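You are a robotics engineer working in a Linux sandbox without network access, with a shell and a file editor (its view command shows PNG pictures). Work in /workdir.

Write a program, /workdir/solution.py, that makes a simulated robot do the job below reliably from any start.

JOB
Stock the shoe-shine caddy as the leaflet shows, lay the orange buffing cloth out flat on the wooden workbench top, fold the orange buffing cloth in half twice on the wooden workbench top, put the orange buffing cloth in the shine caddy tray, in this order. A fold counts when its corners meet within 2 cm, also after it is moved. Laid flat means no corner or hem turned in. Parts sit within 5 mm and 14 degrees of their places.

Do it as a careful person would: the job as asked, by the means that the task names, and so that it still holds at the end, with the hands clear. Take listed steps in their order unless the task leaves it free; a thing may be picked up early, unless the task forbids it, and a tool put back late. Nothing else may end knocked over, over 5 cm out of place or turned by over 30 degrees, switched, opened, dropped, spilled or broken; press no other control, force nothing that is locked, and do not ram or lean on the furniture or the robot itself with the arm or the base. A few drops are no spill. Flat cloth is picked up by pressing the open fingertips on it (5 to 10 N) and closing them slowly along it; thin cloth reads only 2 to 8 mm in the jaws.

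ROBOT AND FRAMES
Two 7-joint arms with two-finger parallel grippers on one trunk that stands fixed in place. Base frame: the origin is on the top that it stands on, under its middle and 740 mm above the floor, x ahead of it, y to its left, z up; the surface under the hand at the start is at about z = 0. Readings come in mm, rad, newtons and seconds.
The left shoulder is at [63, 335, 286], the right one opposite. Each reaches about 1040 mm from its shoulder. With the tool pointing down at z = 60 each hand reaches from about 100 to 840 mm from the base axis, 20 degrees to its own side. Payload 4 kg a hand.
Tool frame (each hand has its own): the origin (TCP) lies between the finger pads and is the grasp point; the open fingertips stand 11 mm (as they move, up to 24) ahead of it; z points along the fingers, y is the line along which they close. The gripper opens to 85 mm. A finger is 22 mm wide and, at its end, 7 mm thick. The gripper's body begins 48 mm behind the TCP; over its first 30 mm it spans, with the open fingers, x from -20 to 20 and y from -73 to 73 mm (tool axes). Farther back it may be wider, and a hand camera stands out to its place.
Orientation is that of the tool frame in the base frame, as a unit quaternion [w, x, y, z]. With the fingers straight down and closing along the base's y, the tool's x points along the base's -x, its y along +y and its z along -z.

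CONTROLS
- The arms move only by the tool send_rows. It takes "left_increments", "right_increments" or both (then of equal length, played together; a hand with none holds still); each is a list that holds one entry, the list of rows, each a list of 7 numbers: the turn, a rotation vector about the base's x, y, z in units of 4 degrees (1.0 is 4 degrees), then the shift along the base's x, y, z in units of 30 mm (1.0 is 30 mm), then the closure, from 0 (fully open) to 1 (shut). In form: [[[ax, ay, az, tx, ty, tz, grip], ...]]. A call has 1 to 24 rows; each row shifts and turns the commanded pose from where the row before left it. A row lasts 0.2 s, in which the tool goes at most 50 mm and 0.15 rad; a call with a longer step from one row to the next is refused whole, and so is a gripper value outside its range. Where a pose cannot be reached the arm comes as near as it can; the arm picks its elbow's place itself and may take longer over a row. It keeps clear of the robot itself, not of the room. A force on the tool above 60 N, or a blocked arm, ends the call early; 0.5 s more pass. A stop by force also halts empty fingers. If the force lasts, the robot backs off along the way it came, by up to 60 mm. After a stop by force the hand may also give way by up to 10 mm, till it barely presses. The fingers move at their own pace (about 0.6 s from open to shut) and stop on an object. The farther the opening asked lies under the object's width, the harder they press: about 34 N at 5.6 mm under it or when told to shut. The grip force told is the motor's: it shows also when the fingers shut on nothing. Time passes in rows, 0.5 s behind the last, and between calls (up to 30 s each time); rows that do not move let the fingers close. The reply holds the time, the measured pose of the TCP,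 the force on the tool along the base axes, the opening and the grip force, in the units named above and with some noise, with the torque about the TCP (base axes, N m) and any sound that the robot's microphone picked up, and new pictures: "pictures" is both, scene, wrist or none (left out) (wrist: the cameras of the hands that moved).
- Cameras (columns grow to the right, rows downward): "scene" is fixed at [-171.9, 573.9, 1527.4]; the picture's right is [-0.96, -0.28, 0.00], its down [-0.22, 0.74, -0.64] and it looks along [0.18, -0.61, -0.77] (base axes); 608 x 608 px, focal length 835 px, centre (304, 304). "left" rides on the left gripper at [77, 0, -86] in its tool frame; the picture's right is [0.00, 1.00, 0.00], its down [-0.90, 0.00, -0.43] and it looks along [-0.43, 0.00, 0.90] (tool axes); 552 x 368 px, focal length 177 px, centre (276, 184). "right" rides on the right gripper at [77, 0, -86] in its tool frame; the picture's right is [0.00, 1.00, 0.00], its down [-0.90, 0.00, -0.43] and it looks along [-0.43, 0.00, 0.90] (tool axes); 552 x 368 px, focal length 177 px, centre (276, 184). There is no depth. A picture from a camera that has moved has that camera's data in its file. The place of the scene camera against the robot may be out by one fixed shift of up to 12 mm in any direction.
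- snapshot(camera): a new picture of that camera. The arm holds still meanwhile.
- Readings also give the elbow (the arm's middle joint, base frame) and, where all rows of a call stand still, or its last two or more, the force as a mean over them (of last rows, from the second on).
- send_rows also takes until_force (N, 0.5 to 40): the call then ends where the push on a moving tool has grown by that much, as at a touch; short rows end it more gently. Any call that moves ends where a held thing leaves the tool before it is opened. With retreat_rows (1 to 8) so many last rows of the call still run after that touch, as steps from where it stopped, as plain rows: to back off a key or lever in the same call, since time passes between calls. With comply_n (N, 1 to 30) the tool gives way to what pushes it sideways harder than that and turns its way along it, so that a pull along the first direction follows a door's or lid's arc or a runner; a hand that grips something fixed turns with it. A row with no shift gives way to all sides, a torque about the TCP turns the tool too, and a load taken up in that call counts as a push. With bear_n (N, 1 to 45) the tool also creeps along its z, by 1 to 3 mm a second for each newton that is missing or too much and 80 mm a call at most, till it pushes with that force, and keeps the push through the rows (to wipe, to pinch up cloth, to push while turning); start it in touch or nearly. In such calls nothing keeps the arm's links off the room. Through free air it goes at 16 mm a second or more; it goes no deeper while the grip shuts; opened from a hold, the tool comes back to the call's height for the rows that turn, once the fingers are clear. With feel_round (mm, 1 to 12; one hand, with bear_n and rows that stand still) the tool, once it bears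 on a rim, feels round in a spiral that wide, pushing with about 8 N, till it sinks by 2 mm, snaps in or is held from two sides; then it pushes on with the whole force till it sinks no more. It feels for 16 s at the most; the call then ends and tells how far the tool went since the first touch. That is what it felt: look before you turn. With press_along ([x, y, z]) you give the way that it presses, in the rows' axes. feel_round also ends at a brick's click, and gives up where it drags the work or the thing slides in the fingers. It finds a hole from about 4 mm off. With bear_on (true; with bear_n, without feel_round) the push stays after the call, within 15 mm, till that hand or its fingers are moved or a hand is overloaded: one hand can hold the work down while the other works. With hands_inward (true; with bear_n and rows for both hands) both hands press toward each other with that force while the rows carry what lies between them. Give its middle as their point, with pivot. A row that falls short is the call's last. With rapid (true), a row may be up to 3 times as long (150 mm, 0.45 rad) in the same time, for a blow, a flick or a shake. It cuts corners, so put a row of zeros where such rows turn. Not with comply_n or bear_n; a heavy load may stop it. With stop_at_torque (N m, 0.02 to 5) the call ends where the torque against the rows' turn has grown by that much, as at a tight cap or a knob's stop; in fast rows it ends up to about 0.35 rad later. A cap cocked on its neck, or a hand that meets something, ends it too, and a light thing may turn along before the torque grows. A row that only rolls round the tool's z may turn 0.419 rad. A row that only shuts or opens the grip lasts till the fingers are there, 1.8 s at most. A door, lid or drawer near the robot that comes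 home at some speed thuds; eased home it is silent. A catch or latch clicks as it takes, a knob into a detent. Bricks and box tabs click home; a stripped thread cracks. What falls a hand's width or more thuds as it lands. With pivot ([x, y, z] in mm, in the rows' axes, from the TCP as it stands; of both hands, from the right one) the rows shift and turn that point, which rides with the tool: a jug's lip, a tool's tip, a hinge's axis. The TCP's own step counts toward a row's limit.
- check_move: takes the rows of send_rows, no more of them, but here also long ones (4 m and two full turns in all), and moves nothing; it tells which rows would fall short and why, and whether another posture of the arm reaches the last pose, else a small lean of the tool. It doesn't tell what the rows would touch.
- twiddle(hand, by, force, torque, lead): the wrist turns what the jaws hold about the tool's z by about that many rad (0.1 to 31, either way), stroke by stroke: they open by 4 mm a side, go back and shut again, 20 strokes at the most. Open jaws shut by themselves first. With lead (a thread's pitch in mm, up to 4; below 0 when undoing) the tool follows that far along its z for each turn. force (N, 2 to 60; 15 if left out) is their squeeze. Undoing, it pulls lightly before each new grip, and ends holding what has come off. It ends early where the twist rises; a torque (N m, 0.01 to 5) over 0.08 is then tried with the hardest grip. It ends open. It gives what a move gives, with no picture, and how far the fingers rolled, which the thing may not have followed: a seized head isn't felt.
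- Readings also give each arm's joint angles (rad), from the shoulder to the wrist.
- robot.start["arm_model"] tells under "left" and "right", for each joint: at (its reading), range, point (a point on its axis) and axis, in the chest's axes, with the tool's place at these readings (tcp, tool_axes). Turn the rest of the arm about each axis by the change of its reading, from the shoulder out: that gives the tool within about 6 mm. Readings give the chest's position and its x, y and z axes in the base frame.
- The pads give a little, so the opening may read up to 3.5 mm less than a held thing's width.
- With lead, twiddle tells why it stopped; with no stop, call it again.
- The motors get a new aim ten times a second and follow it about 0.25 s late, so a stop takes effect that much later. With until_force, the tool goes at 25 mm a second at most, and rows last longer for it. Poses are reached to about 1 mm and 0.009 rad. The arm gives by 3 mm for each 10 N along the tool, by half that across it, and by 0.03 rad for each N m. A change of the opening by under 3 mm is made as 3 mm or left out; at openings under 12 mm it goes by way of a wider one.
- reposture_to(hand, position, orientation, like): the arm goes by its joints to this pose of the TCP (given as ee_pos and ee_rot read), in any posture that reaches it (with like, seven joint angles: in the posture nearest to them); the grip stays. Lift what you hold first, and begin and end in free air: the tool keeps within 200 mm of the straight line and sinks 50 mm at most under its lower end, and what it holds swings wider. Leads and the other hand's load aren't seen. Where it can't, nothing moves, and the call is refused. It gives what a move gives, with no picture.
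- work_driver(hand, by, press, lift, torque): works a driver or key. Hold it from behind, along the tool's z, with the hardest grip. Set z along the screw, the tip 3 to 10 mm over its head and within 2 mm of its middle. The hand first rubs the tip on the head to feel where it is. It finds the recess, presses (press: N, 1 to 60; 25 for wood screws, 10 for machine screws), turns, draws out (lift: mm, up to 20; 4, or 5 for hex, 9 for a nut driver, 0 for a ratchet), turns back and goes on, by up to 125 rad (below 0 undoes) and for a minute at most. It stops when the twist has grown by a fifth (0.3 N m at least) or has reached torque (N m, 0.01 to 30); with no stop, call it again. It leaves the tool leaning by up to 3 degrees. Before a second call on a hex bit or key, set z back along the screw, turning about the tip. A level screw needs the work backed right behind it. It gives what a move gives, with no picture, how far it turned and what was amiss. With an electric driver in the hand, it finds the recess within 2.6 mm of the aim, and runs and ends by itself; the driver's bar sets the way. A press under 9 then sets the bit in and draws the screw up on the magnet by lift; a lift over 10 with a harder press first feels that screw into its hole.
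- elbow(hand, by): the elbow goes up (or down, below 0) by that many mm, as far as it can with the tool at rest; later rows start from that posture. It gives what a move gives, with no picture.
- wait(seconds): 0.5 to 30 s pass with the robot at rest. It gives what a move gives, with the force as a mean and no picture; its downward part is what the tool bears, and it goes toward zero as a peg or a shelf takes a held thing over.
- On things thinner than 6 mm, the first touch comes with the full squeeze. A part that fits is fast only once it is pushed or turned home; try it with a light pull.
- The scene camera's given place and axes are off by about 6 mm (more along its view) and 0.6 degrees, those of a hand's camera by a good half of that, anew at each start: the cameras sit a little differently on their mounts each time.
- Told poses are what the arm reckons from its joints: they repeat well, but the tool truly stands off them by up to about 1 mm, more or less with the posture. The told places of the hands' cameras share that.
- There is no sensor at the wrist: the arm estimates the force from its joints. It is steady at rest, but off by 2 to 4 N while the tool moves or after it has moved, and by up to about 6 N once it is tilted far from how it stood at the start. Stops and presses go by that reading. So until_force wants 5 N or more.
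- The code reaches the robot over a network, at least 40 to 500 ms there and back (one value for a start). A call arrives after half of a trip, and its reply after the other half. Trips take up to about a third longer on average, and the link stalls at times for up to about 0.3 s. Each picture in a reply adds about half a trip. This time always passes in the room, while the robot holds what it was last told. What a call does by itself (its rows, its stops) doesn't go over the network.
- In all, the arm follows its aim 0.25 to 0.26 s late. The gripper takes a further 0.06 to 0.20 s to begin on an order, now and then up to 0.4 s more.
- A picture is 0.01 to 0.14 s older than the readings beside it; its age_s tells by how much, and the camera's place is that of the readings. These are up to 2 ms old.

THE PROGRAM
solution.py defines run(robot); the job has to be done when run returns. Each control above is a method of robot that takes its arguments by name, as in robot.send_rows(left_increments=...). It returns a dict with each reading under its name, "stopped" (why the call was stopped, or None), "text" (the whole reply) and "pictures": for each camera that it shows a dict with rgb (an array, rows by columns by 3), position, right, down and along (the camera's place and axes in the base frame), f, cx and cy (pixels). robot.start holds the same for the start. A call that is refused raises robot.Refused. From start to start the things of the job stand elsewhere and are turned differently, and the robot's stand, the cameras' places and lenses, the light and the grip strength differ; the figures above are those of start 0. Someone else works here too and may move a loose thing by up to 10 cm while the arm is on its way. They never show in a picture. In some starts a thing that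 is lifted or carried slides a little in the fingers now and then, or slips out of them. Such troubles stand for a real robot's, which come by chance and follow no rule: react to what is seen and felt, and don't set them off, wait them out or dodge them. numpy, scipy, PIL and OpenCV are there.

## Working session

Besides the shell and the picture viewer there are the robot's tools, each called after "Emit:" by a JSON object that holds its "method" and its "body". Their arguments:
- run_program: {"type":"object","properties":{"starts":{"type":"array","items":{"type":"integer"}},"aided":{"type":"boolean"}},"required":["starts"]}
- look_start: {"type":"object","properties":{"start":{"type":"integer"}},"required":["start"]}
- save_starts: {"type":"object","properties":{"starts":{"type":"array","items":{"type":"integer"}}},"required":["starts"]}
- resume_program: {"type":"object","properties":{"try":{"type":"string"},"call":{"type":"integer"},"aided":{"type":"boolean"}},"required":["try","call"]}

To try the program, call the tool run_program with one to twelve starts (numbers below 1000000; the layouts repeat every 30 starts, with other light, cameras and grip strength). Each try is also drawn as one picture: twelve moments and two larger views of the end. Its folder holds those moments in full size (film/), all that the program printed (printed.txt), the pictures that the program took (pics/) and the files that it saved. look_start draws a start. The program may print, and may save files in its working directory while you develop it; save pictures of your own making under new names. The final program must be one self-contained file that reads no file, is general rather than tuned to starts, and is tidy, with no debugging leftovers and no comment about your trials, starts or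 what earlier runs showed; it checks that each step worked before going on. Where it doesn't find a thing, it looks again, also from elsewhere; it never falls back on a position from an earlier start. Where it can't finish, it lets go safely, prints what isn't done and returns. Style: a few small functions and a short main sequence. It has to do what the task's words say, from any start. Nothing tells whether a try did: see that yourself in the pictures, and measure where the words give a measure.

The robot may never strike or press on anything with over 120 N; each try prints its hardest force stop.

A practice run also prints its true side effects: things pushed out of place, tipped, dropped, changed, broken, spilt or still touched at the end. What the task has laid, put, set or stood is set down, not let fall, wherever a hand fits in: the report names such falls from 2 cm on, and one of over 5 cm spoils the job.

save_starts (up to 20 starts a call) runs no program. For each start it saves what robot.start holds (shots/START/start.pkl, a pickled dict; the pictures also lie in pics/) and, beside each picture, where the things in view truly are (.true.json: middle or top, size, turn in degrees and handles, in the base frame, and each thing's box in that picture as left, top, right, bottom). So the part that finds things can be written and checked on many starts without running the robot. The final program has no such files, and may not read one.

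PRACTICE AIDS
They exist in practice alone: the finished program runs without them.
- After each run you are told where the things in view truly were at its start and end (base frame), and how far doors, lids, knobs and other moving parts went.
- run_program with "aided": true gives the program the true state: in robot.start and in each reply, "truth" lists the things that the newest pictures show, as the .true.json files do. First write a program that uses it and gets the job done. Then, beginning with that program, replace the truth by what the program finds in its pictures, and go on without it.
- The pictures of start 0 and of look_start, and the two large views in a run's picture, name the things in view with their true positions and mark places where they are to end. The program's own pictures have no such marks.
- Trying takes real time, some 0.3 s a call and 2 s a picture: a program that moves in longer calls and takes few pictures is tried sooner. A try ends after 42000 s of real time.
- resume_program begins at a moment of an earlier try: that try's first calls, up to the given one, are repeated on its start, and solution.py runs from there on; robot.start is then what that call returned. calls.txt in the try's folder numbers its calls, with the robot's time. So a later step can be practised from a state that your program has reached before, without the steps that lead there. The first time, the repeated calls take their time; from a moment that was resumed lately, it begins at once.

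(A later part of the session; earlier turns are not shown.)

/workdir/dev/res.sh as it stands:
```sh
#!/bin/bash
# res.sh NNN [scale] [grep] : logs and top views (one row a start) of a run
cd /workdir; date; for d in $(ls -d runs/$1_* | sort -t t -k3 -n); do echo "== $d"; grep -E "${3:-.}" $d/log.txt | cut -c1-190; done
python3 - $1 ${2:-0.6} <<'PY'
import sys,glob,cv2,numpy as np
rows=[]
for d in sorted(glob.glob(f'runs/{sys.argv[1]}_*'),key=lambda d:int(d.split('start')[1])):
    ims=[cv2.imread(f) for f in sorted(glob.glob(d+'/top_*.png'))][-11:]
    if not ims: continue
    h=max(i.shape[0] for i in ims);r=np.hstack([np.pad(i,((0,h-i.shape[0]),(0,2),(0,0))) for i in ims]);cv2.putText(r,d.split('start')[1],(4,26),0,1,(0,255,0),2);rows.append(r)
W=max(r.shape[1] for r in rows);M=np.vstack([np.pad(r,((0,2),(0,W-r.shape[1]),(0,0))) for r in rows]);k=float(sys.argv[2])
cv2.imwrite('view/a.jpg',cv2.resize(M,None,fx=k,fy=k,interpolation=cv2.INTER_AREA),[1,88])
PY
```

Emit:
{"method": "run_program", "body": {"starts": [1,3,14,16,18,20,23,26], "aided": true}}

```text
start 1: the program ran to its end; ended at 919 s after 335 calls; force stops 0; side effects: none; picture: runs/037_start1/film.png
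truly, at the start (base frame, mm): black polish tin middle [8.0, -728.0, 24.0], turned -45.0 degrees; tan polish tin middle [93.0, -728.0, 24.0], turned 13.0 degrees; leather cream bottle middle [110.0, -807.0, 36.0], turned 30.0 degrees; polish dauber middle [343.0, -722.0, 13.0], turned 95.0 degrees; orange buffing cloth middle [244.0, -180.0, 19.0], its own corners [[196.0, -141.0, 1.0], [143.0, -215.0, 11.0], [290.0, -169.0, 1.0], [268.0, -67.0, 2.0]], 23% lying open; wooden workbench top top [340.0, -340.0, 0.0], turned -90.0 degrees; shine caddy tray top [181.0, -535.0, 18.0], turned -90.0 degrees; caddy leaflet middle [500.0, -375.0, 133.0], turned -94.0 degrees; blue work t-shirt middle [482.0, 143.0, 44.0], its own corners (two of the hem, then the upper outer ends) [[388.0, 135.0, 4.0], [492.0, 162.0, 2.0], [401.0, 14.0, 12.0], [413.0, 202.0, 1.0]], the middle of its top edge [592.0, 111.0, 4.0], 12% lying open; wooden shine caddy middle [145.0, -535.0, 28.0], turned -90.0 degrees; shining board middle [145.0, -590.0, 6.0], turned -90.0 degrees
truly, at the end (base frame, mm): black polish tin middle [8.0, -728.0, 24.0], turned -45.0 degrees; tan polish tin middle [93.0, -728.0, 24.0], turned 13.0 degrees; leather cream bottle middle [110.0, -807.0, 36.0], turned 30.0 degrees; polish dauber middle [343.0, -722.0, 13.0], turned 95.0 degrees; orange buffing cloth middle [161.0, -528.0, 23.0], its own corners [[227.0, -597.0, 24.0], [243.0, -580.0, 19.0], [244.0, -593.0, 19.0], [239.0, -584.0, 28.0]], 26% lying open; wooden workbench top top [340.0, -340.0, 0.0], turned -90.0 degrees; shine caddy tray top [181.0, -535.0, 18.0], turned -90.0 degrees; wooden shine caddy middle [145.0, -535.0, 28.0], turned -90.0 degrees; shining board middle [145.0, -590.0, 6.0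], turned -90.0 degrees; caddy leaflet middle [500.0, -375.0, 133.0], turned -94.0 degrees; blue work t-shirt middle [482.0, 143.0, 44.0], its own corners (two of the hem, then the upper outer ends) [[388.0, 135.0, 4.0], [492.0, 162.0, 2.0], [401.0, 14.0, 12.0], [413.0, 202.0, 1.0]], the middle of its top edge [592.0, 111.0, 4.0], 12% lying open

start 3: the program ran to its end; ended at 935 s after 331 calls; force stops 0; side effects: none; picture: runs/037_start3/film.png
truly, at the start (base frame, mm): black polish tin middle [13.0, -775.0, 21.0], turned -149.0 degrees; tan polish tin middle [138.0, -784.0, 19.0], turned -27.0 degrees; leather cream bottle middle [117.0, -712.0, 48.0], turned -90.0 degrees; polish dauber middle [232.0, -752.0, 55.0], turned 76.0 degrees; orange buffing cloth middle [254.0, -198.0, 18.0], its own corners [[209.0, -168.0, 1.0], [153.0, -216.0, 11.0], [315.0, -170.0, 1.0], [297.0, -103.0, 2.0]], 22% lying open; wooden workbench top top [340.0, -340.0, 0.0], turned -90.0 degrees; shine caddy tray top [181.0, -535.0, 18.0], turned -90.0 degrees; caddy leaflet middle [442.0, -398.0, 133.0], turned -90.0 degrees; blue work t-shirt middle [482.0, 143.0, 44.0], its own corners (two of the hem, then the upper outer ends) [[388.0, 135.0, 4.0], [492.0, 161.0, 2.0], [401.0, 14.0, 12.0], [413.0, 202.0, 1.0]], the middle of its top edge [592.0, 111.0, 4.0], 12% lying open; wooden shine caddy middle [145.0, -535.0, 28.0], turned -90.0 degrees; shining board middle [145.0, -590.0, 6.0], turned -90.0 degrees
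truly, at the end (base frame, mm): black polish tin middle [13.0, -775.0, 21.0], turned -149.0 degrees; tan polish tin middle [138.0, -784.0, 19.0], turned -27.0 degrees; leather cream bottle middle [117.0, -712.0, 48.0], turned -90.0 degrees; polish dauber middle [232.0, -752.0, 55.0], turned 76.0 degrees; orange buffing cloth middle [302.0, 26.0, 6.0], its own corners [[112.0, 54.0, 14.0], [333.0, 227.0, 1.0], [363.0, -35.0, 3.0], [332.0, -157.0, 1.0]], 67% lying open; wooden workbench top top [340.0, -340.0, 0.0], turned -90.0 degrees; shine caddy tray top [181.0, -535.0, 18.0], turned -90.0 degrees; blue work t-shirt middle [482.0, 143.0, 44.0], its own corners (two of the hem, then the upper outer ends) [[388.0, 135.0, 4.0], [492.0, 161.0, 2.0], [401.0, 14.0, 12.0], [413.0, 202.0, 1.0]], the middle of its top edge [592.0, 111.0, 4.0], 12% lying open

start 14: the program ran to its end; ended at 1004 s after 323 calls; force stops 0; side effects: none; picture: runs/037_start14/film.png
truly, at the start (base frame, mm): black polish tin middle [37.0, -775.0, 21.0], turned 145.0 degrees; tan polish tin middle [148.0, -704.0, 24.0], turned -91.0 degrees; leather cream bottle middle [178.0, -834.0, 18.0], turned -179.0 degrees; polish dauber middle [269.0, -810.0, 13.0], turned 177.0 degrees; orange buffing cloth middle [194.0, -175.0, 22.0], its own corners [[150.0, -146.0, 1.0], [88.0, -205.0, 17.0], [286.0, -167.0, 1.0], [268.0, -118.0, 1.0]], 23% lying open; wooden workbench top top [340.0, -340.0, 0.0], turned -90.0 degrees; blue work t-shirt middle [482.0, 143.0, 44.0], its own corners (two of the hem, then the upper outer ends) [[388.0, 135.0, 4.0], [492.0, 161.0, 2.0], [401.0, 14.0, 12.0], [413.0, 202.0, 1.0]], the middle of its top edge [592.0, 111.0, 4.0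], 12% lying open; caddy leaflet middle [494.0, -370.0, 133.0], turned -85.0 degrees; wooden shine caddy middle [145.0, -535.0, 28.0], turned -90.0 degrees; shining board middle [145.0, -590.0, 6.0], turned -90.0 degrees
truly, at the end (base frame, mm): black polish tin middle [37.0, -775.0, 21.0], turned 145.0 degrees; tan polish tin middle [148.0, -704.0, 24.0], turned -91.0 degrees; leather cream bottle middle [178.0, -834.0, 18.0], turned -179.0 degrees; polish dauber middle [269.0, -810.0, 13.0], turned 177.0 degrees; orange buffing cloth middle [214.0, -517.0, 33.0], its own corners [[337.0, -498.0, 1.0], [321.0, -494.0, 2.0], [203.0, -571.0, 19.0], [242.0, -596.0, 19.0]], 31% lying open; wooden workbench top top [340.0, -340.0, 0.0], turned -90.0 degrees; shine caddy tray top [181.0, -535.0, 18.0], turned -90.0 degrees; wooden shine caddy middle [145.0, -535.0, 28.0], turned -90.0 degrees; shining board middle [145.0, -590.0, 6.0], turned -90.0 degrees; caddy leaflet middle [494.0, -370.0, 133.0], turned -85.0 degrees; blue work t-shirt middle [482.0, 143.0, 44.0], its own corners (two of the hem, then the upper outer ends) [[388.0, 135.0, 4.0], [492.0, 161.0, 2.0], [401.0, 14.0, 12.0], [413.0, 202.0, 1.0]], the middle of its top edge [592.0, 111.0, 4.0], 12% lying open

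start 16: the program ran to its end; ended at 785 s after 278 calls; force stops 0; side effects: none; picture: runs/037_start16/film.png
truly, at the start (base frame, mm): black polish tin middle [5.0, -728.0, 24.0], turned 28.0 degrees; tan polish tin middle [222.0, -789.0, 18.0], turned -169.0 degrees; leather cream bottle middle [140.0, -740.0, 48.0], turned 37.0 degrees; polish dauber middle [343.0, -697.0, 13.0], turned 70.0 degrees; orange buffing cloth middle [180.0, -225.0, 17.0], its own corners [[135.0, -202.0, 1.0], [79.0, -242.0, 12.0], [243.0, -198.0, 2.0], [244.0, -142.0, 11.0]], 25% lying open; wooden workbench top top [340.0, -340.0, 0.0], turned -90.0 degrees; shine caddy tray top [181.0, -535.0, 18.0], turned -90.0 degrees; blue work t-shirt middle [482.0, 143.0, 44.0], its own corners (two of the hem, then the upper outer ends) [[388.0, 135.0, 4.0], [492.0, 161.0, 2.0], [401.0, 14.0, 12.0], [413.0, 202.0, 1.0]], the middle of its top edge [592.0, 111.0, 4.0], 12% lying open; shining board middle [145.0, -590.0, 6.0], turned -90.0 degrees; wooden shine caddy middle [145.0, -535.0, 28.0], turned -90.0 degrees; caddy leaflet middle [458.0, -356.0, 133.0], turned -102.0 degrees
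truly, at the end (base frame, mm): black polish tin middle [5.0, -728.0, 24.0], turned 28.0 degrees; tan polish tin middle [222.0, -789.0, 18.0], turned -169.0 degrees; leather cream bottle middle [140.0, -740.0, 48.0], turned 37.0 degrees; polish dauber middle [343.0, -697.0, 13.0], turned 70.0 degrees; orange buffing cloth middle [177.0, -520.0, 26.0], its own corners [[236.0, -579.0, 22.0], [215.0, -572.0, 26.0], [230.0, -613.0, 39.0], [233.0, -598.0, 31.0]], 24% lying open; wooden workbench top top [340.0, -340.0, 0.0], turned -90.0 degrees; shine caddy tray top [181.0, -535.0, 18.0], turned -90.0 degrees; wooden shine caddy middle [145.0, -535.0, 28.0], turned -90.0 degrees; shining board middle [145.0, -590.0, 6.0], turned -90.0 degrees; caddy leaflet middle [458.0, -356.0, 133.0], turned -102.0 degrees; blue work t-shirt middle [482.0, 143.0, 44.0], its own corners (two of the hem, then the upper outer ends) [[388.0, 135.0, 4.0], [492.0, 161.0, 2.0], [401.0, 14.0, 12.0], [413.0, 202.0, 1.0]], the middle of its top edge [592.0, 111.0, 4.0], 12% lying open

start 18: the program ran to its end; ended at 845 s after 283 calls; force stops 0; side effects: none; picture: runs/037_start18/film.png
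truly, at the start (base frame, mm): black polish tin middle [-20.0, -729.0, 21.0], turned -40.0 degrees; tan polish tin middle [163.0, -695.0, 24.0], turned -104.0 degrees; leather cream bottle middle [128.0, -834.0, 18.0], turned 0.0 degrees; polish dauber middle [270.0, -712.0, 55.0], turned -90.0 degrees; orange buffing cloth middle [185.0, -99.0, 23.0], its own corners [[138.0, -50.0, 1.0], [86.0, -121.0, 24.0], [198.0, -61.0, 40.0], [239.0, 8.0, 10.0]], 20% lying open; wooden workbench top top [340.0, -340.0, 0.0], turned -90.0 degrees; shine caddy tray top [181.0, -535.0, 18.0], turned -90.0 degrees; caddy leaflet middle [471.0, -348.0, 133.0], turned -101.0 degrees; blue work t-shirt middle [482.0, 143.0, 44.0], its own corners (two of the hem, then the upper outer ends) [[388.0, 135.0, 4.0], [492.0, 161.0, 2.0], [401.0, 14.0, 12.0], [413.0, 202.0, 1.0]], the middle of its top edge [592.0, 111.0, 4.0], 12% lying open; wooden shine caddy middle [145.0, -535.0, 28.0], turned -90.0 degrees
truly, at the end (base frame, mm): black polish tin middle [-20.0, -729.0, 21.0], turned -40.0 degrees; tan polish tin middle [163.0, -695.0, 24.0], turned -104.0 degrees; leather cream bottle middle [128.0, -834.0, 18.0], turned 0.0 degrees; polish dauber middle [270.0, -712.0, 55.0], turned -90.0 degrees; orange buffing cloth middle [191.0, -127.0, 17.0], its own corners [[171.0, -30.0, 19.0], [370.0, -76.0, 2.0], [232.0, -255.0, 6.0], [25.0, -165.0, 1.0]], 43% lying open; wooden workbench top top [340.0, -340.0, 0.0], turned -90.0 degrees; shine caddy tray top [181.0, -535.0, 18.0], turned -90.0 degrees; blue work t-shirt middle [482.0, 142.0, 44.0], its own corners (two of the hem, then the upper outer ends) [[388.0, 135.0, 4.0], [492.0, 161.0, 2.0], [401.0, 13.0, 12.0], [413.0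, 202.0, 1.0]], the middle of its top edge [592.0, 111.0, 4.0], 12% lying open

start 20: the program ran to its end; ended at 753 s after 255 calls; force stops 0; side effects: none; picture: runs/037_start20/film.png
truly, at the start (base frame, mm): black polish tin middle [-5.0, -778.0, 20.0], turned 65.0 degrees; tan polish tin middle [221.0, -803.0, 12.0], turned 92.0 degrees; leather cream bottle middle [83.0, -828.0, 18.0], turned -178.0 degrees; polish dauber middle [289.0, -758.0, 55.0], turned -20.0 degrees; orange buffing cloth middle [151.0, -175.0, 18.0], its own corners [[106.0, -151.0, 1.0], [48.0, -219.0, 15.0], [199.0, -143.0, 1.0], [197.0, -69.0, 9.0]], 25% lying open; wooden workbench top top [340.0, -340.0, 0.0], turned -90.0 degrees; caddy leaflet middle [477.0, -379.0, 133.0], turned -73.0 degrees; blue work t-shirt middle [482.0, 143.0, 44.0], its own corners (two of the hem, then the upper outer ends) [[388.0, 135.0, 4.0], [492.0, 162.0, 2.0], [401.0, 14.0, 12.0], [413.0, 202.0, 1.0]], the middle of its top edge [592.0, 111.0, 4.0], 12% lying open; wooden shine caddy middle [145.0, -535.0, 28.0], turned -90.0 degrees; shining board middle [145.0, -590.0, 6.0], turned -90.0 degrees
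truly, at the end (base frame, mm): black polish tin middle [-5.0, -778.0, 20.0], turned 65.0 degrees; tan polish tin middle [221.0, -803.0, 12.0], turned 92.0 degrees; leather cream bottle middle [83.0, -828.0, 18.0], turned -178.0 degrees; polish dauber middle [289.0, -758.0, 55.0], turned -20.0 degrees; orange buffing cloth middle [192.0, -556.0, 32.0], its own corners [[273.0, -629.0, 77.0], [313.0, -470.0, 21.0], [157.0, -601.0, 19.0], [184.0, -635.0, 19.0]], 32% lying open; wooden workbench top top [340.0, -340.0, 0.0], turned -90.0 degrees; shine caddy tray top [181.0, -535.0, 18.0], turned -90.0 degrees; wooden shine caddy middle [145.0, -535.0, 28.0], turned -90.0 degrees; shining board middle [145.0, -590.0, 6.0], turned -90.0 degrees; caddy leaflet middle [481.0, -382.0, 133.0], turned -74.0 degrees; blue work t-shirt middle [482.0, 143.0, 44.0], its own corners (two of the hem, then the upper outer ends) [[388.0, 135.0, 4.0], [492.0, 162.0, 2.0], [401.0, 14.0, 12.0], [413.0, 202.0, 1.0]], the middle of its top edge [592.0, 111.0, 4.0], 12% lying open

start 23: the program ran to its end; ended at 459 s after 187 calls; force stops 0; side effects: none; picture: runs/037_start23/film.png
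truly, at the start (base frame, mm): black polish tin middle [24.0, -762.0, 24.0], turned -157.0 degrees; tan polish tin middle [201.0, -781.0, 19.0], turned 30.0 degrees; leather cream bottle middle [147.0, -707.0, 48.0], turned -15.0 degrees; polish dauber middle [17.0, -689.0, 55.0], turned 66.0 degrees; orange buffing cloth middle [244.0, -181.0, 21.0], its own corners [[194.0, -132.0, 1.0], [141.0, -181.0, 27.0], [293.0, -160.0, 1.0], [307.0, -106.0, 7.0]], 22% lying open; wooden workbench top top [340.0, -340.0, 0.0], turned -90.0 degrees; shine caddy tray top [181.0, -535.0, 18.0], turned -90.0 degrees; blue work t-shirt middle [482.0, 143.0, 44.0], its own corners (two of the hem, then the upper outer ends) [[388.0, 135.0, 4.0], [492.0, 162.0, 2.0], [401.0, 14.0, 12.0], [413.0, 202.0, 1.0]], the middle of its top edge [592.0, 111.0, 4.0], 12% lying open; shining board middle [145.0, -590.0, 6.0], turned -90.0 degrees; wooden shine caddy middle [145.0, -535.0, 28.0], turned -90.0 degrees; caddy leaflet middle [452.0, -405.0, 133.0], turned -92.0 degrees
truly, at the end (base frame, mm): black polish tin middle [24.0, -762.0, 24.0], turned -157.0 degrees; tan polish tin middle [201.0, -781.0, 19.0], turned 30.0 degrees; leather cream bottle middle [147.0, -707.0, 48.0], turned -15.0 degrees; polish dauber middle [17.0, -689.0, 55.0], turned 66.0 degrees; orange buffing cloth middle [178.0, -507.0, 26.0], its own corners [[259.0, -571.0, 19.0], [221.0, -587.0, 26.0], [253.0, -583.0, 23.0], [233.0, -589.0, 22.0]], 24% lying open; wooden workbench top top [340.0, -340.0, 0.0], turned -90.0 degrees; shine caddy tray top [181.0, -535.0, 18.0], turned -90.0 degrees; wooden shine caddy middle [145.0, -535.0, 28.0], turned -90.0 degrees; shining board middle [145.0, -590.0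, 6.0], turned -90.0 degrees; caddy leaflet middle [452.0, -405.0, 133.0], turned -92.0 degrees; blue work t-shirt middle [482.0, 142.0, 44.0], its own corners (two of the hem, then the upper outer ends) [[388.0, 135.0, 4.0], [492.0, 162.0, 2.0], [401.0, 7.0, 7.0], [413.0, 202.0, 1.0]], the middle of its top edge [592.0, 111.0, 4.0], 12% lying open

start 26: the program ran to its end; ended at 1146 s after 370 calls; force stops 0; side effects: none; picture: runs/037_start26/film.png
truly, at the start (base frame, mm): black polish tin middle [11.0, -748.0, 24.0], turned -19.0 degrees; tan polish tin middle [209.0, -782.0, 19.0], turned -93.0 degrees; leather cream bottle middle [136.0, -829.0, 18.0], turned 179.0 degrees; polish dauber middle [284.0, -700.0, 55.0], turned -166.0 degrees; orange buffing cloth middle [150.0, -144.0, 18.0], its own corners [[103.0, -138.0, 1.0], [52.0, -197.0, 22.0], [192.0, -107.0, 1.0], [168.0, -41.0, 2.0]], 24% lying open; wooden workbench top top [340.0, -340.0, 0.0], turned -90.0 degrees; shine caddy tray top [181.0, -535.0, 18.0], turned -90.0 degrees; caddy leaflet middle [430.0, -253.0, 133.0], turned -93.0 degrees; blue work t-shirt middle [482.0, 143.0, 44.0], its own corners (two of the hem, then the upper outer ends) [[388.0, 135.0, 4.0], [492.0, 162.0, 2.0], [401.0, 14.0, 12.0], [413.0, 202.0, 1.0]], the middle of its top edge [592.0, 111.0, 4.0], 12% lying open; wooden shine caddy middle [145.0, -535.0, 28.0], turned -90.0 degrees; shining board middle [145.0, -590.0, 6.0], turned -90.0 degrees
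truly, at the end (base frame, mm): black polish tin middle [11.0, -748.0, 24.0], turned -19.0 degrees; tan polish tin middle [209.0, -782.0, 19.0], turned -93.0 degrees; leather cream bottle middle [136.0, -829.0, 18.0], turned 179.0 degrees; polish dauber middle [284.0, -700.0, 55.0], turned -166.0 degrees; orange buffing cloth middle [137.0, 199.0, 9.0], its own corners [[217.0, 146.0, 8.0], [195.0, 335.0, 20.0], [-9.0, 225.0, 1.0], [52.0, 37.0, 2.0]], 57% lying open; wooden workbench top top [340.0, -340.0, 0.0], turned -90.0 degrees; shine caddy tray top [181.0, -535.0, 18.0], turned -90.0 degrees; blue work t-shirt middle [482.0, 143.0, 44.0], its own corners (two of the hem, then the upper outer ends) [[388.0, 135.0, 4.0], [492.0, 162.0, 2.0], [401.0, 14.0, 12.0], [413.0, 202.0, 1.0]], the middle of its top edge [592.0, 111.0, 4.0], 12% lying open
```

```bash
cd /workdir; dev/res.sh 037 0.68 "f[123] |ridge|true ends|Unfin|Error" | cut -c1-175; grep -c "!" runs/037_*/log.txt | tr '\n' ' '
```

```text
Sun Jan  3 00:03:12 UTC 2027
== runs/037_start1
15 f1 t827 share 0.51 sides [315, 148, 309, 146] blunt 13 rag 10 | open 0.51 top 22 [[-141, -154, 1], [-120, -151, 3], [-124, 159, 3], [-112, 148, 9]] spread [21, 17]
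  ridge t844 r lane [230, 60] 90 m 148 w 0 gaps [5.9] [146, 140]
    true ends [-138, -126, 143, 139] [-64, -51, -63, -42]
16 f2 t876 share 0.27 sides [165, 152, 159, 149] blunt 17 rag 11 | open 0.26 top 25 [[-138, -64, 1], [-127, -48, 1], [-140, -58, 5], [-126, -37, 10]] spread 31
17 f3 t919 share 0.44 sides [198, 198, 198, 198] blunt 17 rag 0 | open 0.26 top 45 [[45, 98, 19], [58, 99, 19], [62, 82, 24], [49, 94, 28]] spread 24
== runs/037_start3
    raise Unfinished('the cloth does not lie flat')
<run_path>.Unfinished: the cloth does not lie flat
== runs/037_start14
14 f1 t900 share 0.50 sides [294, 156, 296, 155] blunt 14 rag 10 | open 0.5 top 23 [[-135, -147, 5], [-144, -143, 5], [-139, 143, 1], [-143, 147, 11]] spread [10, 11]
  ridge t921 r lane [230, 60] 90 m 148 w 0 gaps [5.3] [136, 129]
    true ends [130, -131, -135, 126] [-58, -63, -67, -67]
15 f2 t951 share 0.26 sides [153, 157, 149, 158] blunt 11 rag 8 | open 0.26 top 32 [[-116, -69, 7], [-132, -56, 10], [-135, -63, 11], [-121, -73, 32]] spread 30
16 f3 t1003 share 0.44 sides [198, 198, 198, 198] blunt 17 rag 0 | open 0.31 top 62 [[-37, 192, 1], [-41, 176, 2], [36, 58, 19], [61, 97, 19]] spread 154
== runs/037_start16
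11 f1 t671 share 0.50 sides [301, 162, 287, 148] blunt 15 rag 12 | open 0.5 top 26 [[-125, -119, 1], [-142, -138, 12], [-132, 158, 6], [-119, 148, 9]] spread [28, 16]
  ridge t691 r lane [204, 57] 105 m 148 w 0 gaps [2.0] [143, 135]
    true ends [-126, 137, 149, -120] [75, 55, 67, 51]
  ridge t702 r lane [204, 57] 105 m 148 w 0 gaps [2.0] [135, 128]
    true ends [-114, 115, 139, -115] [76, 65, 71, 48]
  ridge t712 r lane [204, 57] 105 m 148 w 0 gaps [3.2] [124, 123]
    true ends [-92, 98, 125, -105] [89, 68, 75, 55]
12 f2 t735 share 0.28 sides [152, 176, 180, 157] blunt 41 rag 31 | open 0.28 top 38 [[-72, -104, 3], [-99, -66, 8], [-110, -58, 10], [-127, -80, 12]] spread 60
13 f3 t785 share 0.44 sides [198, 198, 198, 198] blunt 17 rag 0 | open 0.24 top 53 [[44, 91, 22], [37, 70, 26], [63, 88, 31], [78, 85, 39]] spread 46
== runs/037_start18
    raise Unfinished('the cloth does not lie flat')
<run_path>.Unfinished: the cloth does not lie flat
== runs/037_start20
10 f1 t660 share 0.52 sides [153, 303, 161, 302] blunt 17 rag 12 | open 0.51 top 19 [[-143, -119, 1], [-151, -138, 1], [-132, 162, 1], [-143, 149, 19]] spread [21, 25]
  ridge t678 r lane [204, 57] 105 m 148 w 0 gaps [7.6] [130, 134]
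    true ends [-115, 131, 112, -129] [60, 68, 77, 57]
11 f2 t702 share 0.28 sides [200, 258, 156, 106] blunt 33 rag 33 | open 0.28 top 40 [[-39, -88, 1], [-138, 54, 3], [-151, 109, 4], [-106, 31, 6]] spread 226
12 f3 t753 share 0.44 sides [198, 198, 198, 198] blunt 17 rag 0 | open 0.32 top 77 [[66, 12, 19], [100, 39, 19], [-65, 168, 21], [94, 128, 77]] spread 209
== runs/037_start23
7 f1 t351 share 0.50 sides [318, 143, 309, 147] blunt 19 rag 14 | open 0.5 top 23 [[-134, -155, 1], [-110, -143, 7], [-117, 159, 1], [-120, 159, 2]] spread [28, 3]
  ridge t370 r lane [204, 57] 105 m 148 w 0 gaps [2.8] [140, 134]
    true ends [-135, -122, 132, 135] [68, 45, 78, 72]
  ridge t380 r lane [204, 57] 105 m 148 w 0 gaps [3.1] [124, 124]
    true ends [-122, -111, 116, 119] [68, 46, 80, 76]
  ridge t390 r lane [204, 57] 105 m 148 w 0 gaps [3.1] [109, 108]
    true ends [-108, -97, 102, 105] [68, 46, 78, 72]
8 f2 t413 share 0.26 sides [158, 155, 160, 142] blunt 16 rag 13 | open 0.26 top 27 [[-103, -57, 1], [-110, -60, 1], [-79, -44, 4], [-107, -65, 4]] spread 36
9 f3 t459 share 0.44 sides [198, 198, 198, 198] blunt 17 rag 0 | open 0.24 top 50 [[36, 114, 19], [54, 88, 22], [48, 108, 23], [52, 76, 26]] spread 42
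== runs/037_start26
    raise Unfinished('the cloth does not lie flat')
<run_path>.Unfinished: the cloth does not lie flat
runs/037_start1/log.txt:9 runs/037_start14/log.txt:13 runs/037_start16/log.txt:10 runs/037_start18/log.txt:9 runs/037_start20/log.txt:116 runs/037_start23/log.txt:4 runs/037_start26/log.txt:13 runs/037_start3/log.txt:9 
```

View /workdir/view/a.jpg

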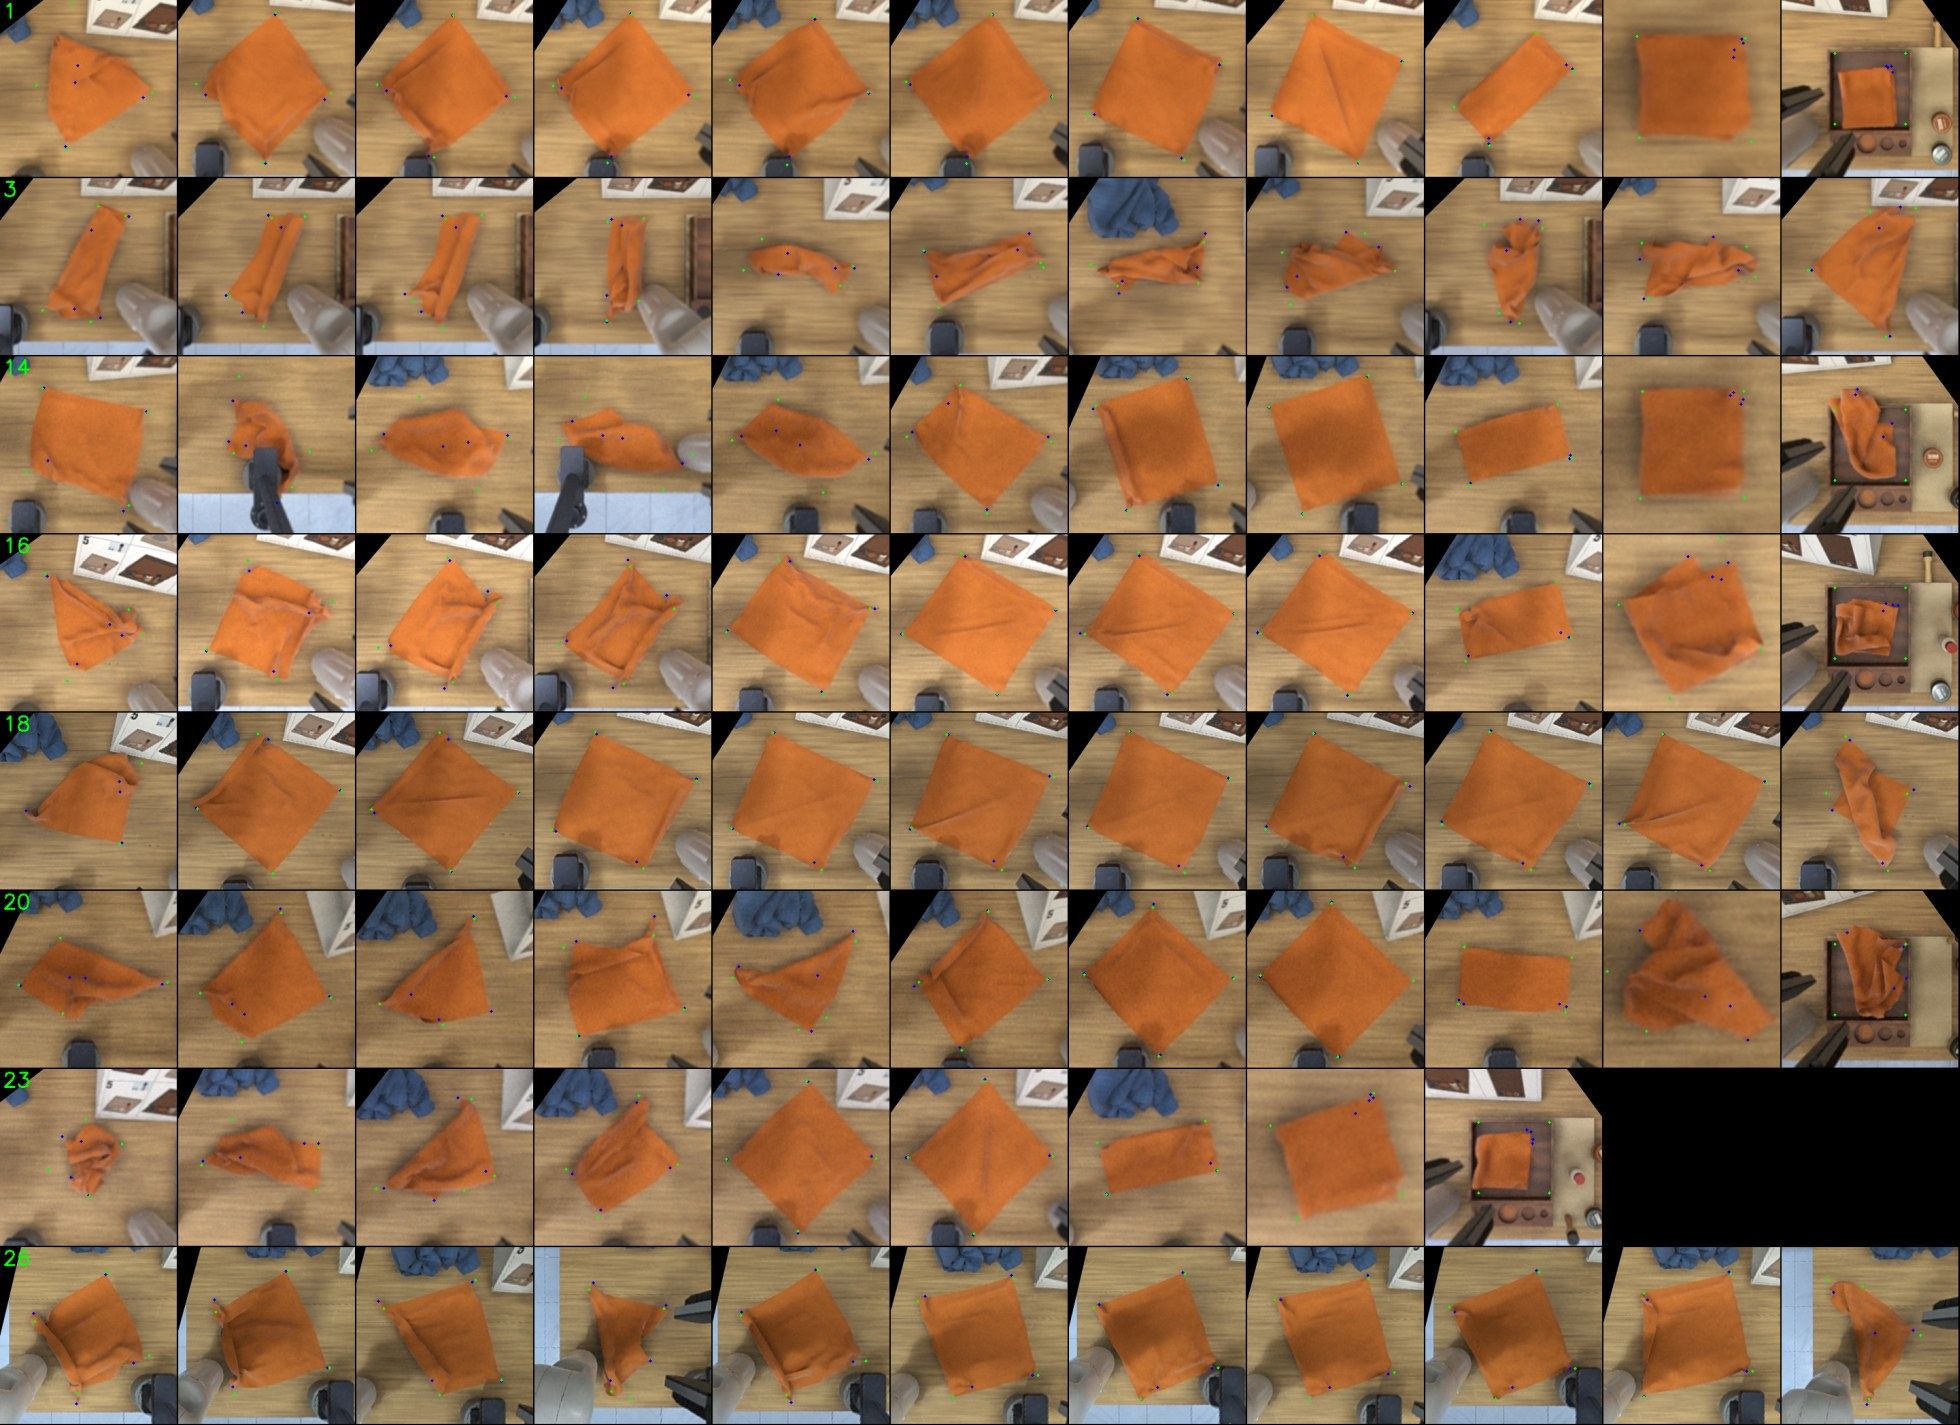

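```bash
cd /workdir && ls -l --time-style=full-iso runs/037_*/log.txt runs/037_start1/solution.py | awk '{print $7,$9}' | cut -c1-8,19-; for s in 1 18 26 23; do echo == $s; cut -c1-150 runs/037_start$s/log.txt | sed 's/ | open/ |/; s/(1 is at the shoulder)//; s/share //; s/sides //' | grep -v "true ends\|ridge" | head -42; done
```

```text
23:04:32 runs/037_start1/log.txt
22:05:59 runs/037_start1/solution.py
22:59:35 runs/037_start14/log.txt
22:47:39 runs/037_start16/log.txt
22:47:16 runs/037_start18/log.txt
22:47:15 runs/037_start20/log.txt
22:37:01 runs/037_start23/log.txt
23:06:16 runs/037_start26/log.txt
23:01:52 runs/037_start3/log.txt
== 1
1 flat t23 0.22 [129, 118, 167, 195] blunt 24 rag 26 | 0.23 top 70 [92, 154, 104, 103]
  carry t49 l lane [230, -240] 270 m 224 w 0 gaps [6.5] []
2 flat t83 0.24 [90, 272, 111, 244] blunt 28 rag 19 | 0.24 top 57 [97, 265, 31, 233]
  carry t97 r lane [230, 160] 90 m 276 w 0 gaps [2.0] []
3 flat t122 0.35 [116, 297, 158, 315] blunt 71 rag 58 | 0.35 top 43 [131, 110, 281, 253]
  carry t147 rl lane [104, -226] 225 m 527 w 3.5 gaps [3.2, 2.0] []
4 flat t186 0.58 [295, 114, 278, 267] blunt 16 rag 24 | 0.57 top 27 [275, 121, 271, 246]
  ! refused reposture_to it found no way there; nothing moved
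  carry t214 lr lane [326, -4] 45 m 563 w 3.7 gaps [2.3, 0.7] []
  ! 215.7 stopped in row 5 (right hand): the held thing left the tool; the commanded pose is now the measured one
5 flat t237 0.59 [313, 111, 273, 272] blunt 13 rag 10 | 0.58 top 32 [281, 123, 268, 250]
  carry t261 lr lane [326, -4] 45 m 529 w 3.2 gaps [3.2, 4.9] []
  ! 268.6 the right upper arm leant on something, up to 9 N
  ! 270.7 the right upper arm leant on something, up to 9 N
  ! 271.5 the right upper arm leant on something, up to 4 N
  ! 273.1 the right upper arm leant on something, up to 4 N
  ! 275.3 the right upper arm leant on something, up to 4 N
6 flat t300 0.59 [129, 225, 313, 305] blunt 16 rag 11 | 0.59 top 35 [250, 58, 191, 306]
  carry t328 lr lane [328, -218] 330 m 576 w 4.0 gaps [4.0, 2.0] []
7 flat t374 0.60 [286, 335, 248, 197] blunt 95 rag 62 | 0.59 top 29 [228, 49, 194, 256]
  carry t402 rl lane [104, -226] 225 m 535 w 3.6 gaps [3.2, 2.3] []
8 flat t441 0.87 [272, 275, 299, 288] blunt 26 rag 19 | 0.86 top 18 [255, 295, 275, 244]
  carry t472 lr lane [326, -4] 45 m 604 w 3.9 gaps [2.0, 1.6] []
9 flat t508 0.86 [280, 287, 289, 260] blunt 15 rag 15 | 0.84 top 32 [218, 281, 272, 274]
10 flat t572 0.92 [310, 291, 297, 264] blunt 16 rag 11 | 0.9 top 22 [238, 284, 278, 275]
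  ! 595.6 stopped in row 2 (left hand): the held thing left the tool; the commanded pose is now the measured one
  carry t596 lr lane [328, -218] 330 m 485 w 3.1 gaps [0.0, 2.0] []
11 flat t608 0.90 [304, 259, 294, 287] blunt 19 rag 14 | 0.88 top 24 [243, 281, 257, 285]
12 flat t659 0.96 [303, 286, 305, 285] blunt 12 rag 9 | 0.94 top 20 [256, 301, 283, 289]
  carry t682 lr lane [328, -218] 330 m 585 w 4.0 gaps [4.0, 2.0] []
13 flat t718 0.94 [291, 278, 300, 298] blunt 15 rag 11 | 0.92 top 21 [273, 294, 262, 280]
  ! 765.9 right hand short: row 3 (row 3: the arm would meet the robot's body; short by 38.0 mm and 0.087 rad)
14 flat t778 0.96 [303, 285, 301, 286] blunt 8 rag 6 | 0.94 top 17 [276, 300, 282, 308]
  carry t803 lr lane [273, -57] 45 m 225 w 0 gaps [2.3, 1.6] []
15 f1 t827 0.51 [315, 148, 309, 146] blunt 13 rag 10 | 0.51 top 22 [[-141, -154, 1], [-120, -151, 3], [-124, 159, 3], [-112, 148, 9]]
16 f2 t876 0.27 [165, 152, 159, 149] blunt 17 rag 11 | 0.26 top 25 [[-138, -64, 1], [-127, -48, 1], [-140, -58, 5], [-126, -37, 10]] 
  carry t890 r lane [115, -535] -180 m 73 w 0 gaps [5.2] []
17 f3 t919 0.44 [198, 198, 198, 198] blunt 17 rag 0 | 0.26 top 45 [[45, 98, 19], [58, 99, 19], [62, 82, 24], [49, 94, 28]] spread 24
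== 18
1 flat t22 0.20 [168, 185, 141, 71] blunt 17 rag 19 | 0.2 top 73 [91, 128, 86, 117]
  carry t50 l lane [230, -240] 270 m 264 w 0 gaps [3.3] []
2 flat t82 0.29 [197, 174, 206, 94] blunt 9 rag 19 | 0.28 top 54 [123, 46, 101, 166]
  carry t102 r lane [230, 160] 90 m 271 w 0 gaps [2.6] []
3 flat t128 0.40 [140, 655, 428, 172] blunt 248 rag 47 | 0.4 top 40 [175, 245, 190, 243]
  carry t159 lr lane [326, 16] 45 m 461 w 2.9 gaps [2.3, 1.7] []
4 flat t200 0.52 [235, 1843, 2336, 472] blunt 1839 rag 99 | 0.51 top 38 [284, 172, 28, 268]
  carry t223 lr lane [326, 16] 45 m 532 w 3.6 gaps [2.3, 2.3] []
  ! 233.5 the right upper arm leant on something, up to 8 N
  ! 235.2 the right upper arm leant on something, up to 7 N
  ! 236.2 the right upper arm leant on something, up to 9 N
  ! 237.9 the right upper arm leant on something, up to 8 N
  ! 240.2 the right upper arm leant on something, up to 8 N
5 flat t264 0.89 [301, 282, 269, 278] blunt 10 rag 16 | 0.86 top 25 [280, 248, 298, 281]
6 flat t326 0.89 [289, 274, 288, 279] blunt 2 rag 6 | 0.86 top 16 [291, 246, 292, 270]
  carry t352 rl lane [122, -258] 240 m 608 w 4.5 gaps [2.3, 2.3] []
7 flat t388 0.96 [288, 314, 299, 279] blunt 9 rag 7 | 0.92 top 20 [295, 306, 284, 243]
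8 flat t451 0.97 [291, 323, 290, 279] blunt 10 rag 8 | 0.93 top 17 [292, 309, 285, 248]
  ! 484.1 stopped in row 2 (right hand): the held thing left the tool; the commanded pose is now the measured one
  carry t484 lr lane [326, 16] 45 m 640 w 4.5 gaps [2.3, 0.0] []
9 flat t504 0.95 [298, 319, 278, 278] blunt 10 rag 7 | 0.92 top 18 [285, 305, 285, 251]
10 flat t571 0.98 [291, 312, 292, 296] blunt 10 rag 9 | 0.95 top 16 [291, 306, 282, 278]
  carry t601 rl lane [122, -258] 240 m 618 w 4.4 gaps [2.3, 2.0] []
11 flat t638 0.90 [277, 294, 299, 271] blunt 14 rag 10 | 0.87 top 23 [294, 305, 271, 230]
12 flat t693 0.96 [289, 320, 291, 280] blunt 10 rag 9 | 0.93 top 19 [289, 311, 291, 254]
  ! 722.7 stopped in row 2 (right hand): the held thing left the tool; the commanded pose is now the measured one
  carry t723 lr lane [326, 16] 45 m 658 w 4.6 gaps [2.3, 0.0] []
13 flat t740 0.92 [294, 321, 274, 270] blunt 11 rag 8 | 0.9 top 22 [280, 312, 292, 258]
14 flat t808 0.43 [223, 233, 168, 278] blunt 39 rag 45 | 0.43 top 59 [201, 227, 223, 205]
  ! refused reposture_to it found no way there; nothing moved
  ! 828.4 stopped in row 2 (right hand): the held thing left the tool; the commanded pose is now the measured one
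  carry t830 lr lane [326, 16] 45 m 589 w 4.4 gaps [2.6, 0.0] []
Traceback (most recent call last):
  File "solution.py", line 987, in run
    sheet = flatten(hands, bench, find_cloth(hands, bench, bench.middle))
  File "solution.py", line 814, in flatten
    raise Unfinished('the cloth does not lie flat')
<run_path>.Unfinished: the cloth does not lie flat

== 26
1 flat t22 0.24 [182, 120, 160, 169] blunt 39 rag 49 | 0.24 top 65 [81, 168, 70, 117]
  carry t46 l lane [200, -240] 270 m 261 w 0 gaps [5.1] []
2 flat t82 0.38 [310, 100, 293, 139] blunt 20 rag 18 | 0.38 top 39 [165, 299, 41, 201]
  carry t107 rl lane [145, 271] 105 m 549 w 4.2 gaps [7.6, 2.5] []
3 flat t158 0.51 [241, 85, 263, 370] blunt 25 rag 14 | 0.51 top 41 [286, 300, 102, 287]
  ! 165.0 right hand would fall short: row 9 (row 9: the arm would meet the robot's body; short by 4.0 mm and 0.0 rad; no clear posture reaches the la
  carry t187 rl lane [92, 258] 120 m 455 w 3.4 gaps [2.9, 2.5] []
4 flat t223 0.65 [226, 262, 246, 233] blunt 17 rag 16 | 0.65 top 34 [280, 227, 259, 195]
  ! refused reposture_to it found no way there; nothing moved
  ! 239.4 right hand would fall short: row 9 (row 9: the arm would meet the robot's body; short by 4.0 mm and 0.0 rad; no clear posture reaches the la
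  carry t289 rl lane [145, 271] 105 m 492 w 4.0 gaps [7.2, 2.5] []
  ! refused reposture_to it found no way there; nothing moved
5 flat t331 0.74 [276, 294, 234, 236] blunt 18 rag 19 | 0.73 top 33 [295, 216, 249, 270]
  ! 342.5 right hand would fall short: row 11 (row 11: the arm would meet the robot's body; short by 10.0 mm and 0.0 rad; no clear posture reaches the
  carry t387 lr lane [321, 145] 15 m 406 w 3.2 gaps [2.5, 2.5] []
6 flat t429 0.70 [177, 288, 268, 288] blunt 11 rag 13 | 0.69 top 26 [289, 268, 268, 194]
  ! 446.7 right hand would fall short: row 9 (row 9: the arm would meet the robot's body; short by 4.0 mm and 0.0 rad; no clear posture reaches the la
  carry t489 rl lane [145, 271] 105 m 402 w 3.2 gaps [2.9, 2.5] []
7 flat t532 0.38 [266, 215, 292, 56] blunt 30 rag 34 | 0.39 top 39 [270, 212, 263, 125]
  ! 554.2 right hand would fall short: row 9 (row 9: the arm would meet the robot's body; short by 7.0 mm and 0.0 rad; no clear posture reaches the la
  carry t599 rl lane [92, 258] 120 m 408 w 3.0 gaps [2.9, 2.9] []
8 flat t633 0.74 [242, 286, 252, 257] blunt 26 rag 18 | 0.74 top 26 [287, 239, 278, 208]
  ! 644.5 right hand would fall short: row 11 (row 11: the arm would meet the robot's body; short by 8.0 mm and 0.0 rad; no clear posture reaches the 
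  carry t674 lr lane [321, 145] 15 m 418 w 3.4 gaps [10.1, 2.5] []
9 flat t708 0.82 [246, 279, 276, 287] blunt 10 rag 8 | 0.8 top 21 [286, 248, 287, 172]
  ! 718.8 right hand would fall short: row 9 (row 9: the arm would meet the robot's body; short by 4.0 mm and 0.0 rad; no clear posture reaches the la
  carry t748 rl lane [92, 258] 120 m 467 w 3.5 gaps [2.9, 2.5] []
10 flat t783 0.79 [234, 279, 271, 286] blunt 14 rag 9 | 0.78 top 25 [285, 250, 282, 161]
  ! 793.3 right hand would fall short: row 11 (row 11: the arm would meet the robot's body; short by 6.0 mm and 0.0 rad; no clear posture reaches the 
  carry t819 lr lane [321, 145] 15 m 458 w 3.8 gaps [8.7, 2.5] []
11 flat t851 0.81 [248, 273, 269, 293] blunt 9 rag 7 | 0.79 top 23 [280, 252, 281, 169]
  ! 868.0 right hand would fall short: row 9 (row 9: the arm would meet the robot's body; short by 4.0 mm and 0.0 rad; no clear posture reaches the la
  carry t912 rl lane [92, 258] 120 m 486 w 3.6 gaps [7.6, 2.9] []
12 flat t953 0.81 [238, 288, 269, 287] blunt 8 rag 5 | 0.79 top 28 [267, 256, 291, 170]
  ! 963.5 right hand would fall short: row 11 (row 11: the arm would meet the robot's body; short by 7.0 mm and 0.0 rad; no clear posture reaches the 
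  carry t992 lr lane [321, 145] 15 m 484 w 4.1 gaps [2.9, 2.5] []
13 flat t1025 0.87 [312, 278, 249, 290] blunt 11 rag 9 | 0.85 top 28 [269, 242, 284, 294]
  carry t1042 rl lane [145, 271] 105 m 402 w 2.5 gaps [2.5, 2.5] []
14 flat t1078 0.40 [230, 211, 101, 354] blunt 24 rag 29 | 0.41 top 34 [162, 246, 245, 201]
  ! 1083.5 right hand would fall short: row 9 (row 9: the arm would meet the robot's body; short by 8.0 mm and 0.0 rad; no clear posture reaches the l
  carry t1108 rl lane [92, 258] 120 m 429 w 3.1 gaps [2.9, 2.5] []
Traceback (most recent call last):
== 23
1 flat t21 0.21 [173, 121, 174, 137] blunt 56 rag 45 | 0.22 top 74 [77, 156, 56, 116]
  carry t42 r lane [230, 160] 90 m 236 w 0 gaps [2.8] []
2 flat t65 0.40 [119, 255, 154, 328] blunt 42 rag 34 | 0.4 top 38 [41, 223, 106, 287]
  carry t94 lr lane [326, 6] 45 m 580 w 3.9 gaps [3.1, 2.1] []
  ! 102.9 the right upper arm leant on something, up to 4 N
  ! 106.6 the right upper arm leant on something, up to 4 N
3 flat t136 0.47 [95, 223, 365, 245] blunt 24 rag 23 | 0.48 top 41 [219, 294, 145, 289]
  carry t159 lr lane [326, 6] 45 m 480 w 3.0 gaps [6.6, 2.4] []
  ! 167.3 the right upper arm leant on something, up to 7 N
  ! 169.7 the right upper arm leant on something, up to 7 N
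4 flat t198 0.56 [266, 221, 289, 161] blunt 16 rag 23 | 0.56 top 50 [206, 227, 129, 268]
  carry t219 rl lane [134, -186] 225 m 571 w 3.9 gaps [2.4, 2.1] []
5 flat t253 0.97 [298, 291, 313, 283] blunt 11 rag 8 | 0.95 top 19 [275, 298, 286, 314]
6 flat t296 0.96 [309, 283, 303, 282] blunt 8 rag 6 | 0.94 top 17 [278, 308, 287, 309]
  carry t322 lr lane [332, 59] 15 m 211 w 0 gaps [2.1, 2.1] []
7 f1 t351 0.50 [318, 143, 309, 147] blunt 19 rag 14 | 0.5 top 23 [[-134, -155, 1], [-110, -143, 7], [-117, 159, 1], [-120, 159, 2]] s
8 f2 t413 0.26 [158, 155, 160, 142] blunt 16 rag 13 | 0.26 top 27 [[-103, -57, 1], [-110, -60, 1], [-79, -44, 4], [-107, -65, 4]] spr
  carry t431 r lane [181, -469] 90 m 72 w 0 gaps [3.8] []
9 f3 t459 0.44 [198, 198, 198, 198] blunt 17 rag 0 | 0.24 top 50 [[36, 114, 19], [54, 88, 22], [48, 108, 23], [52, 76, 26]] spread 42
```

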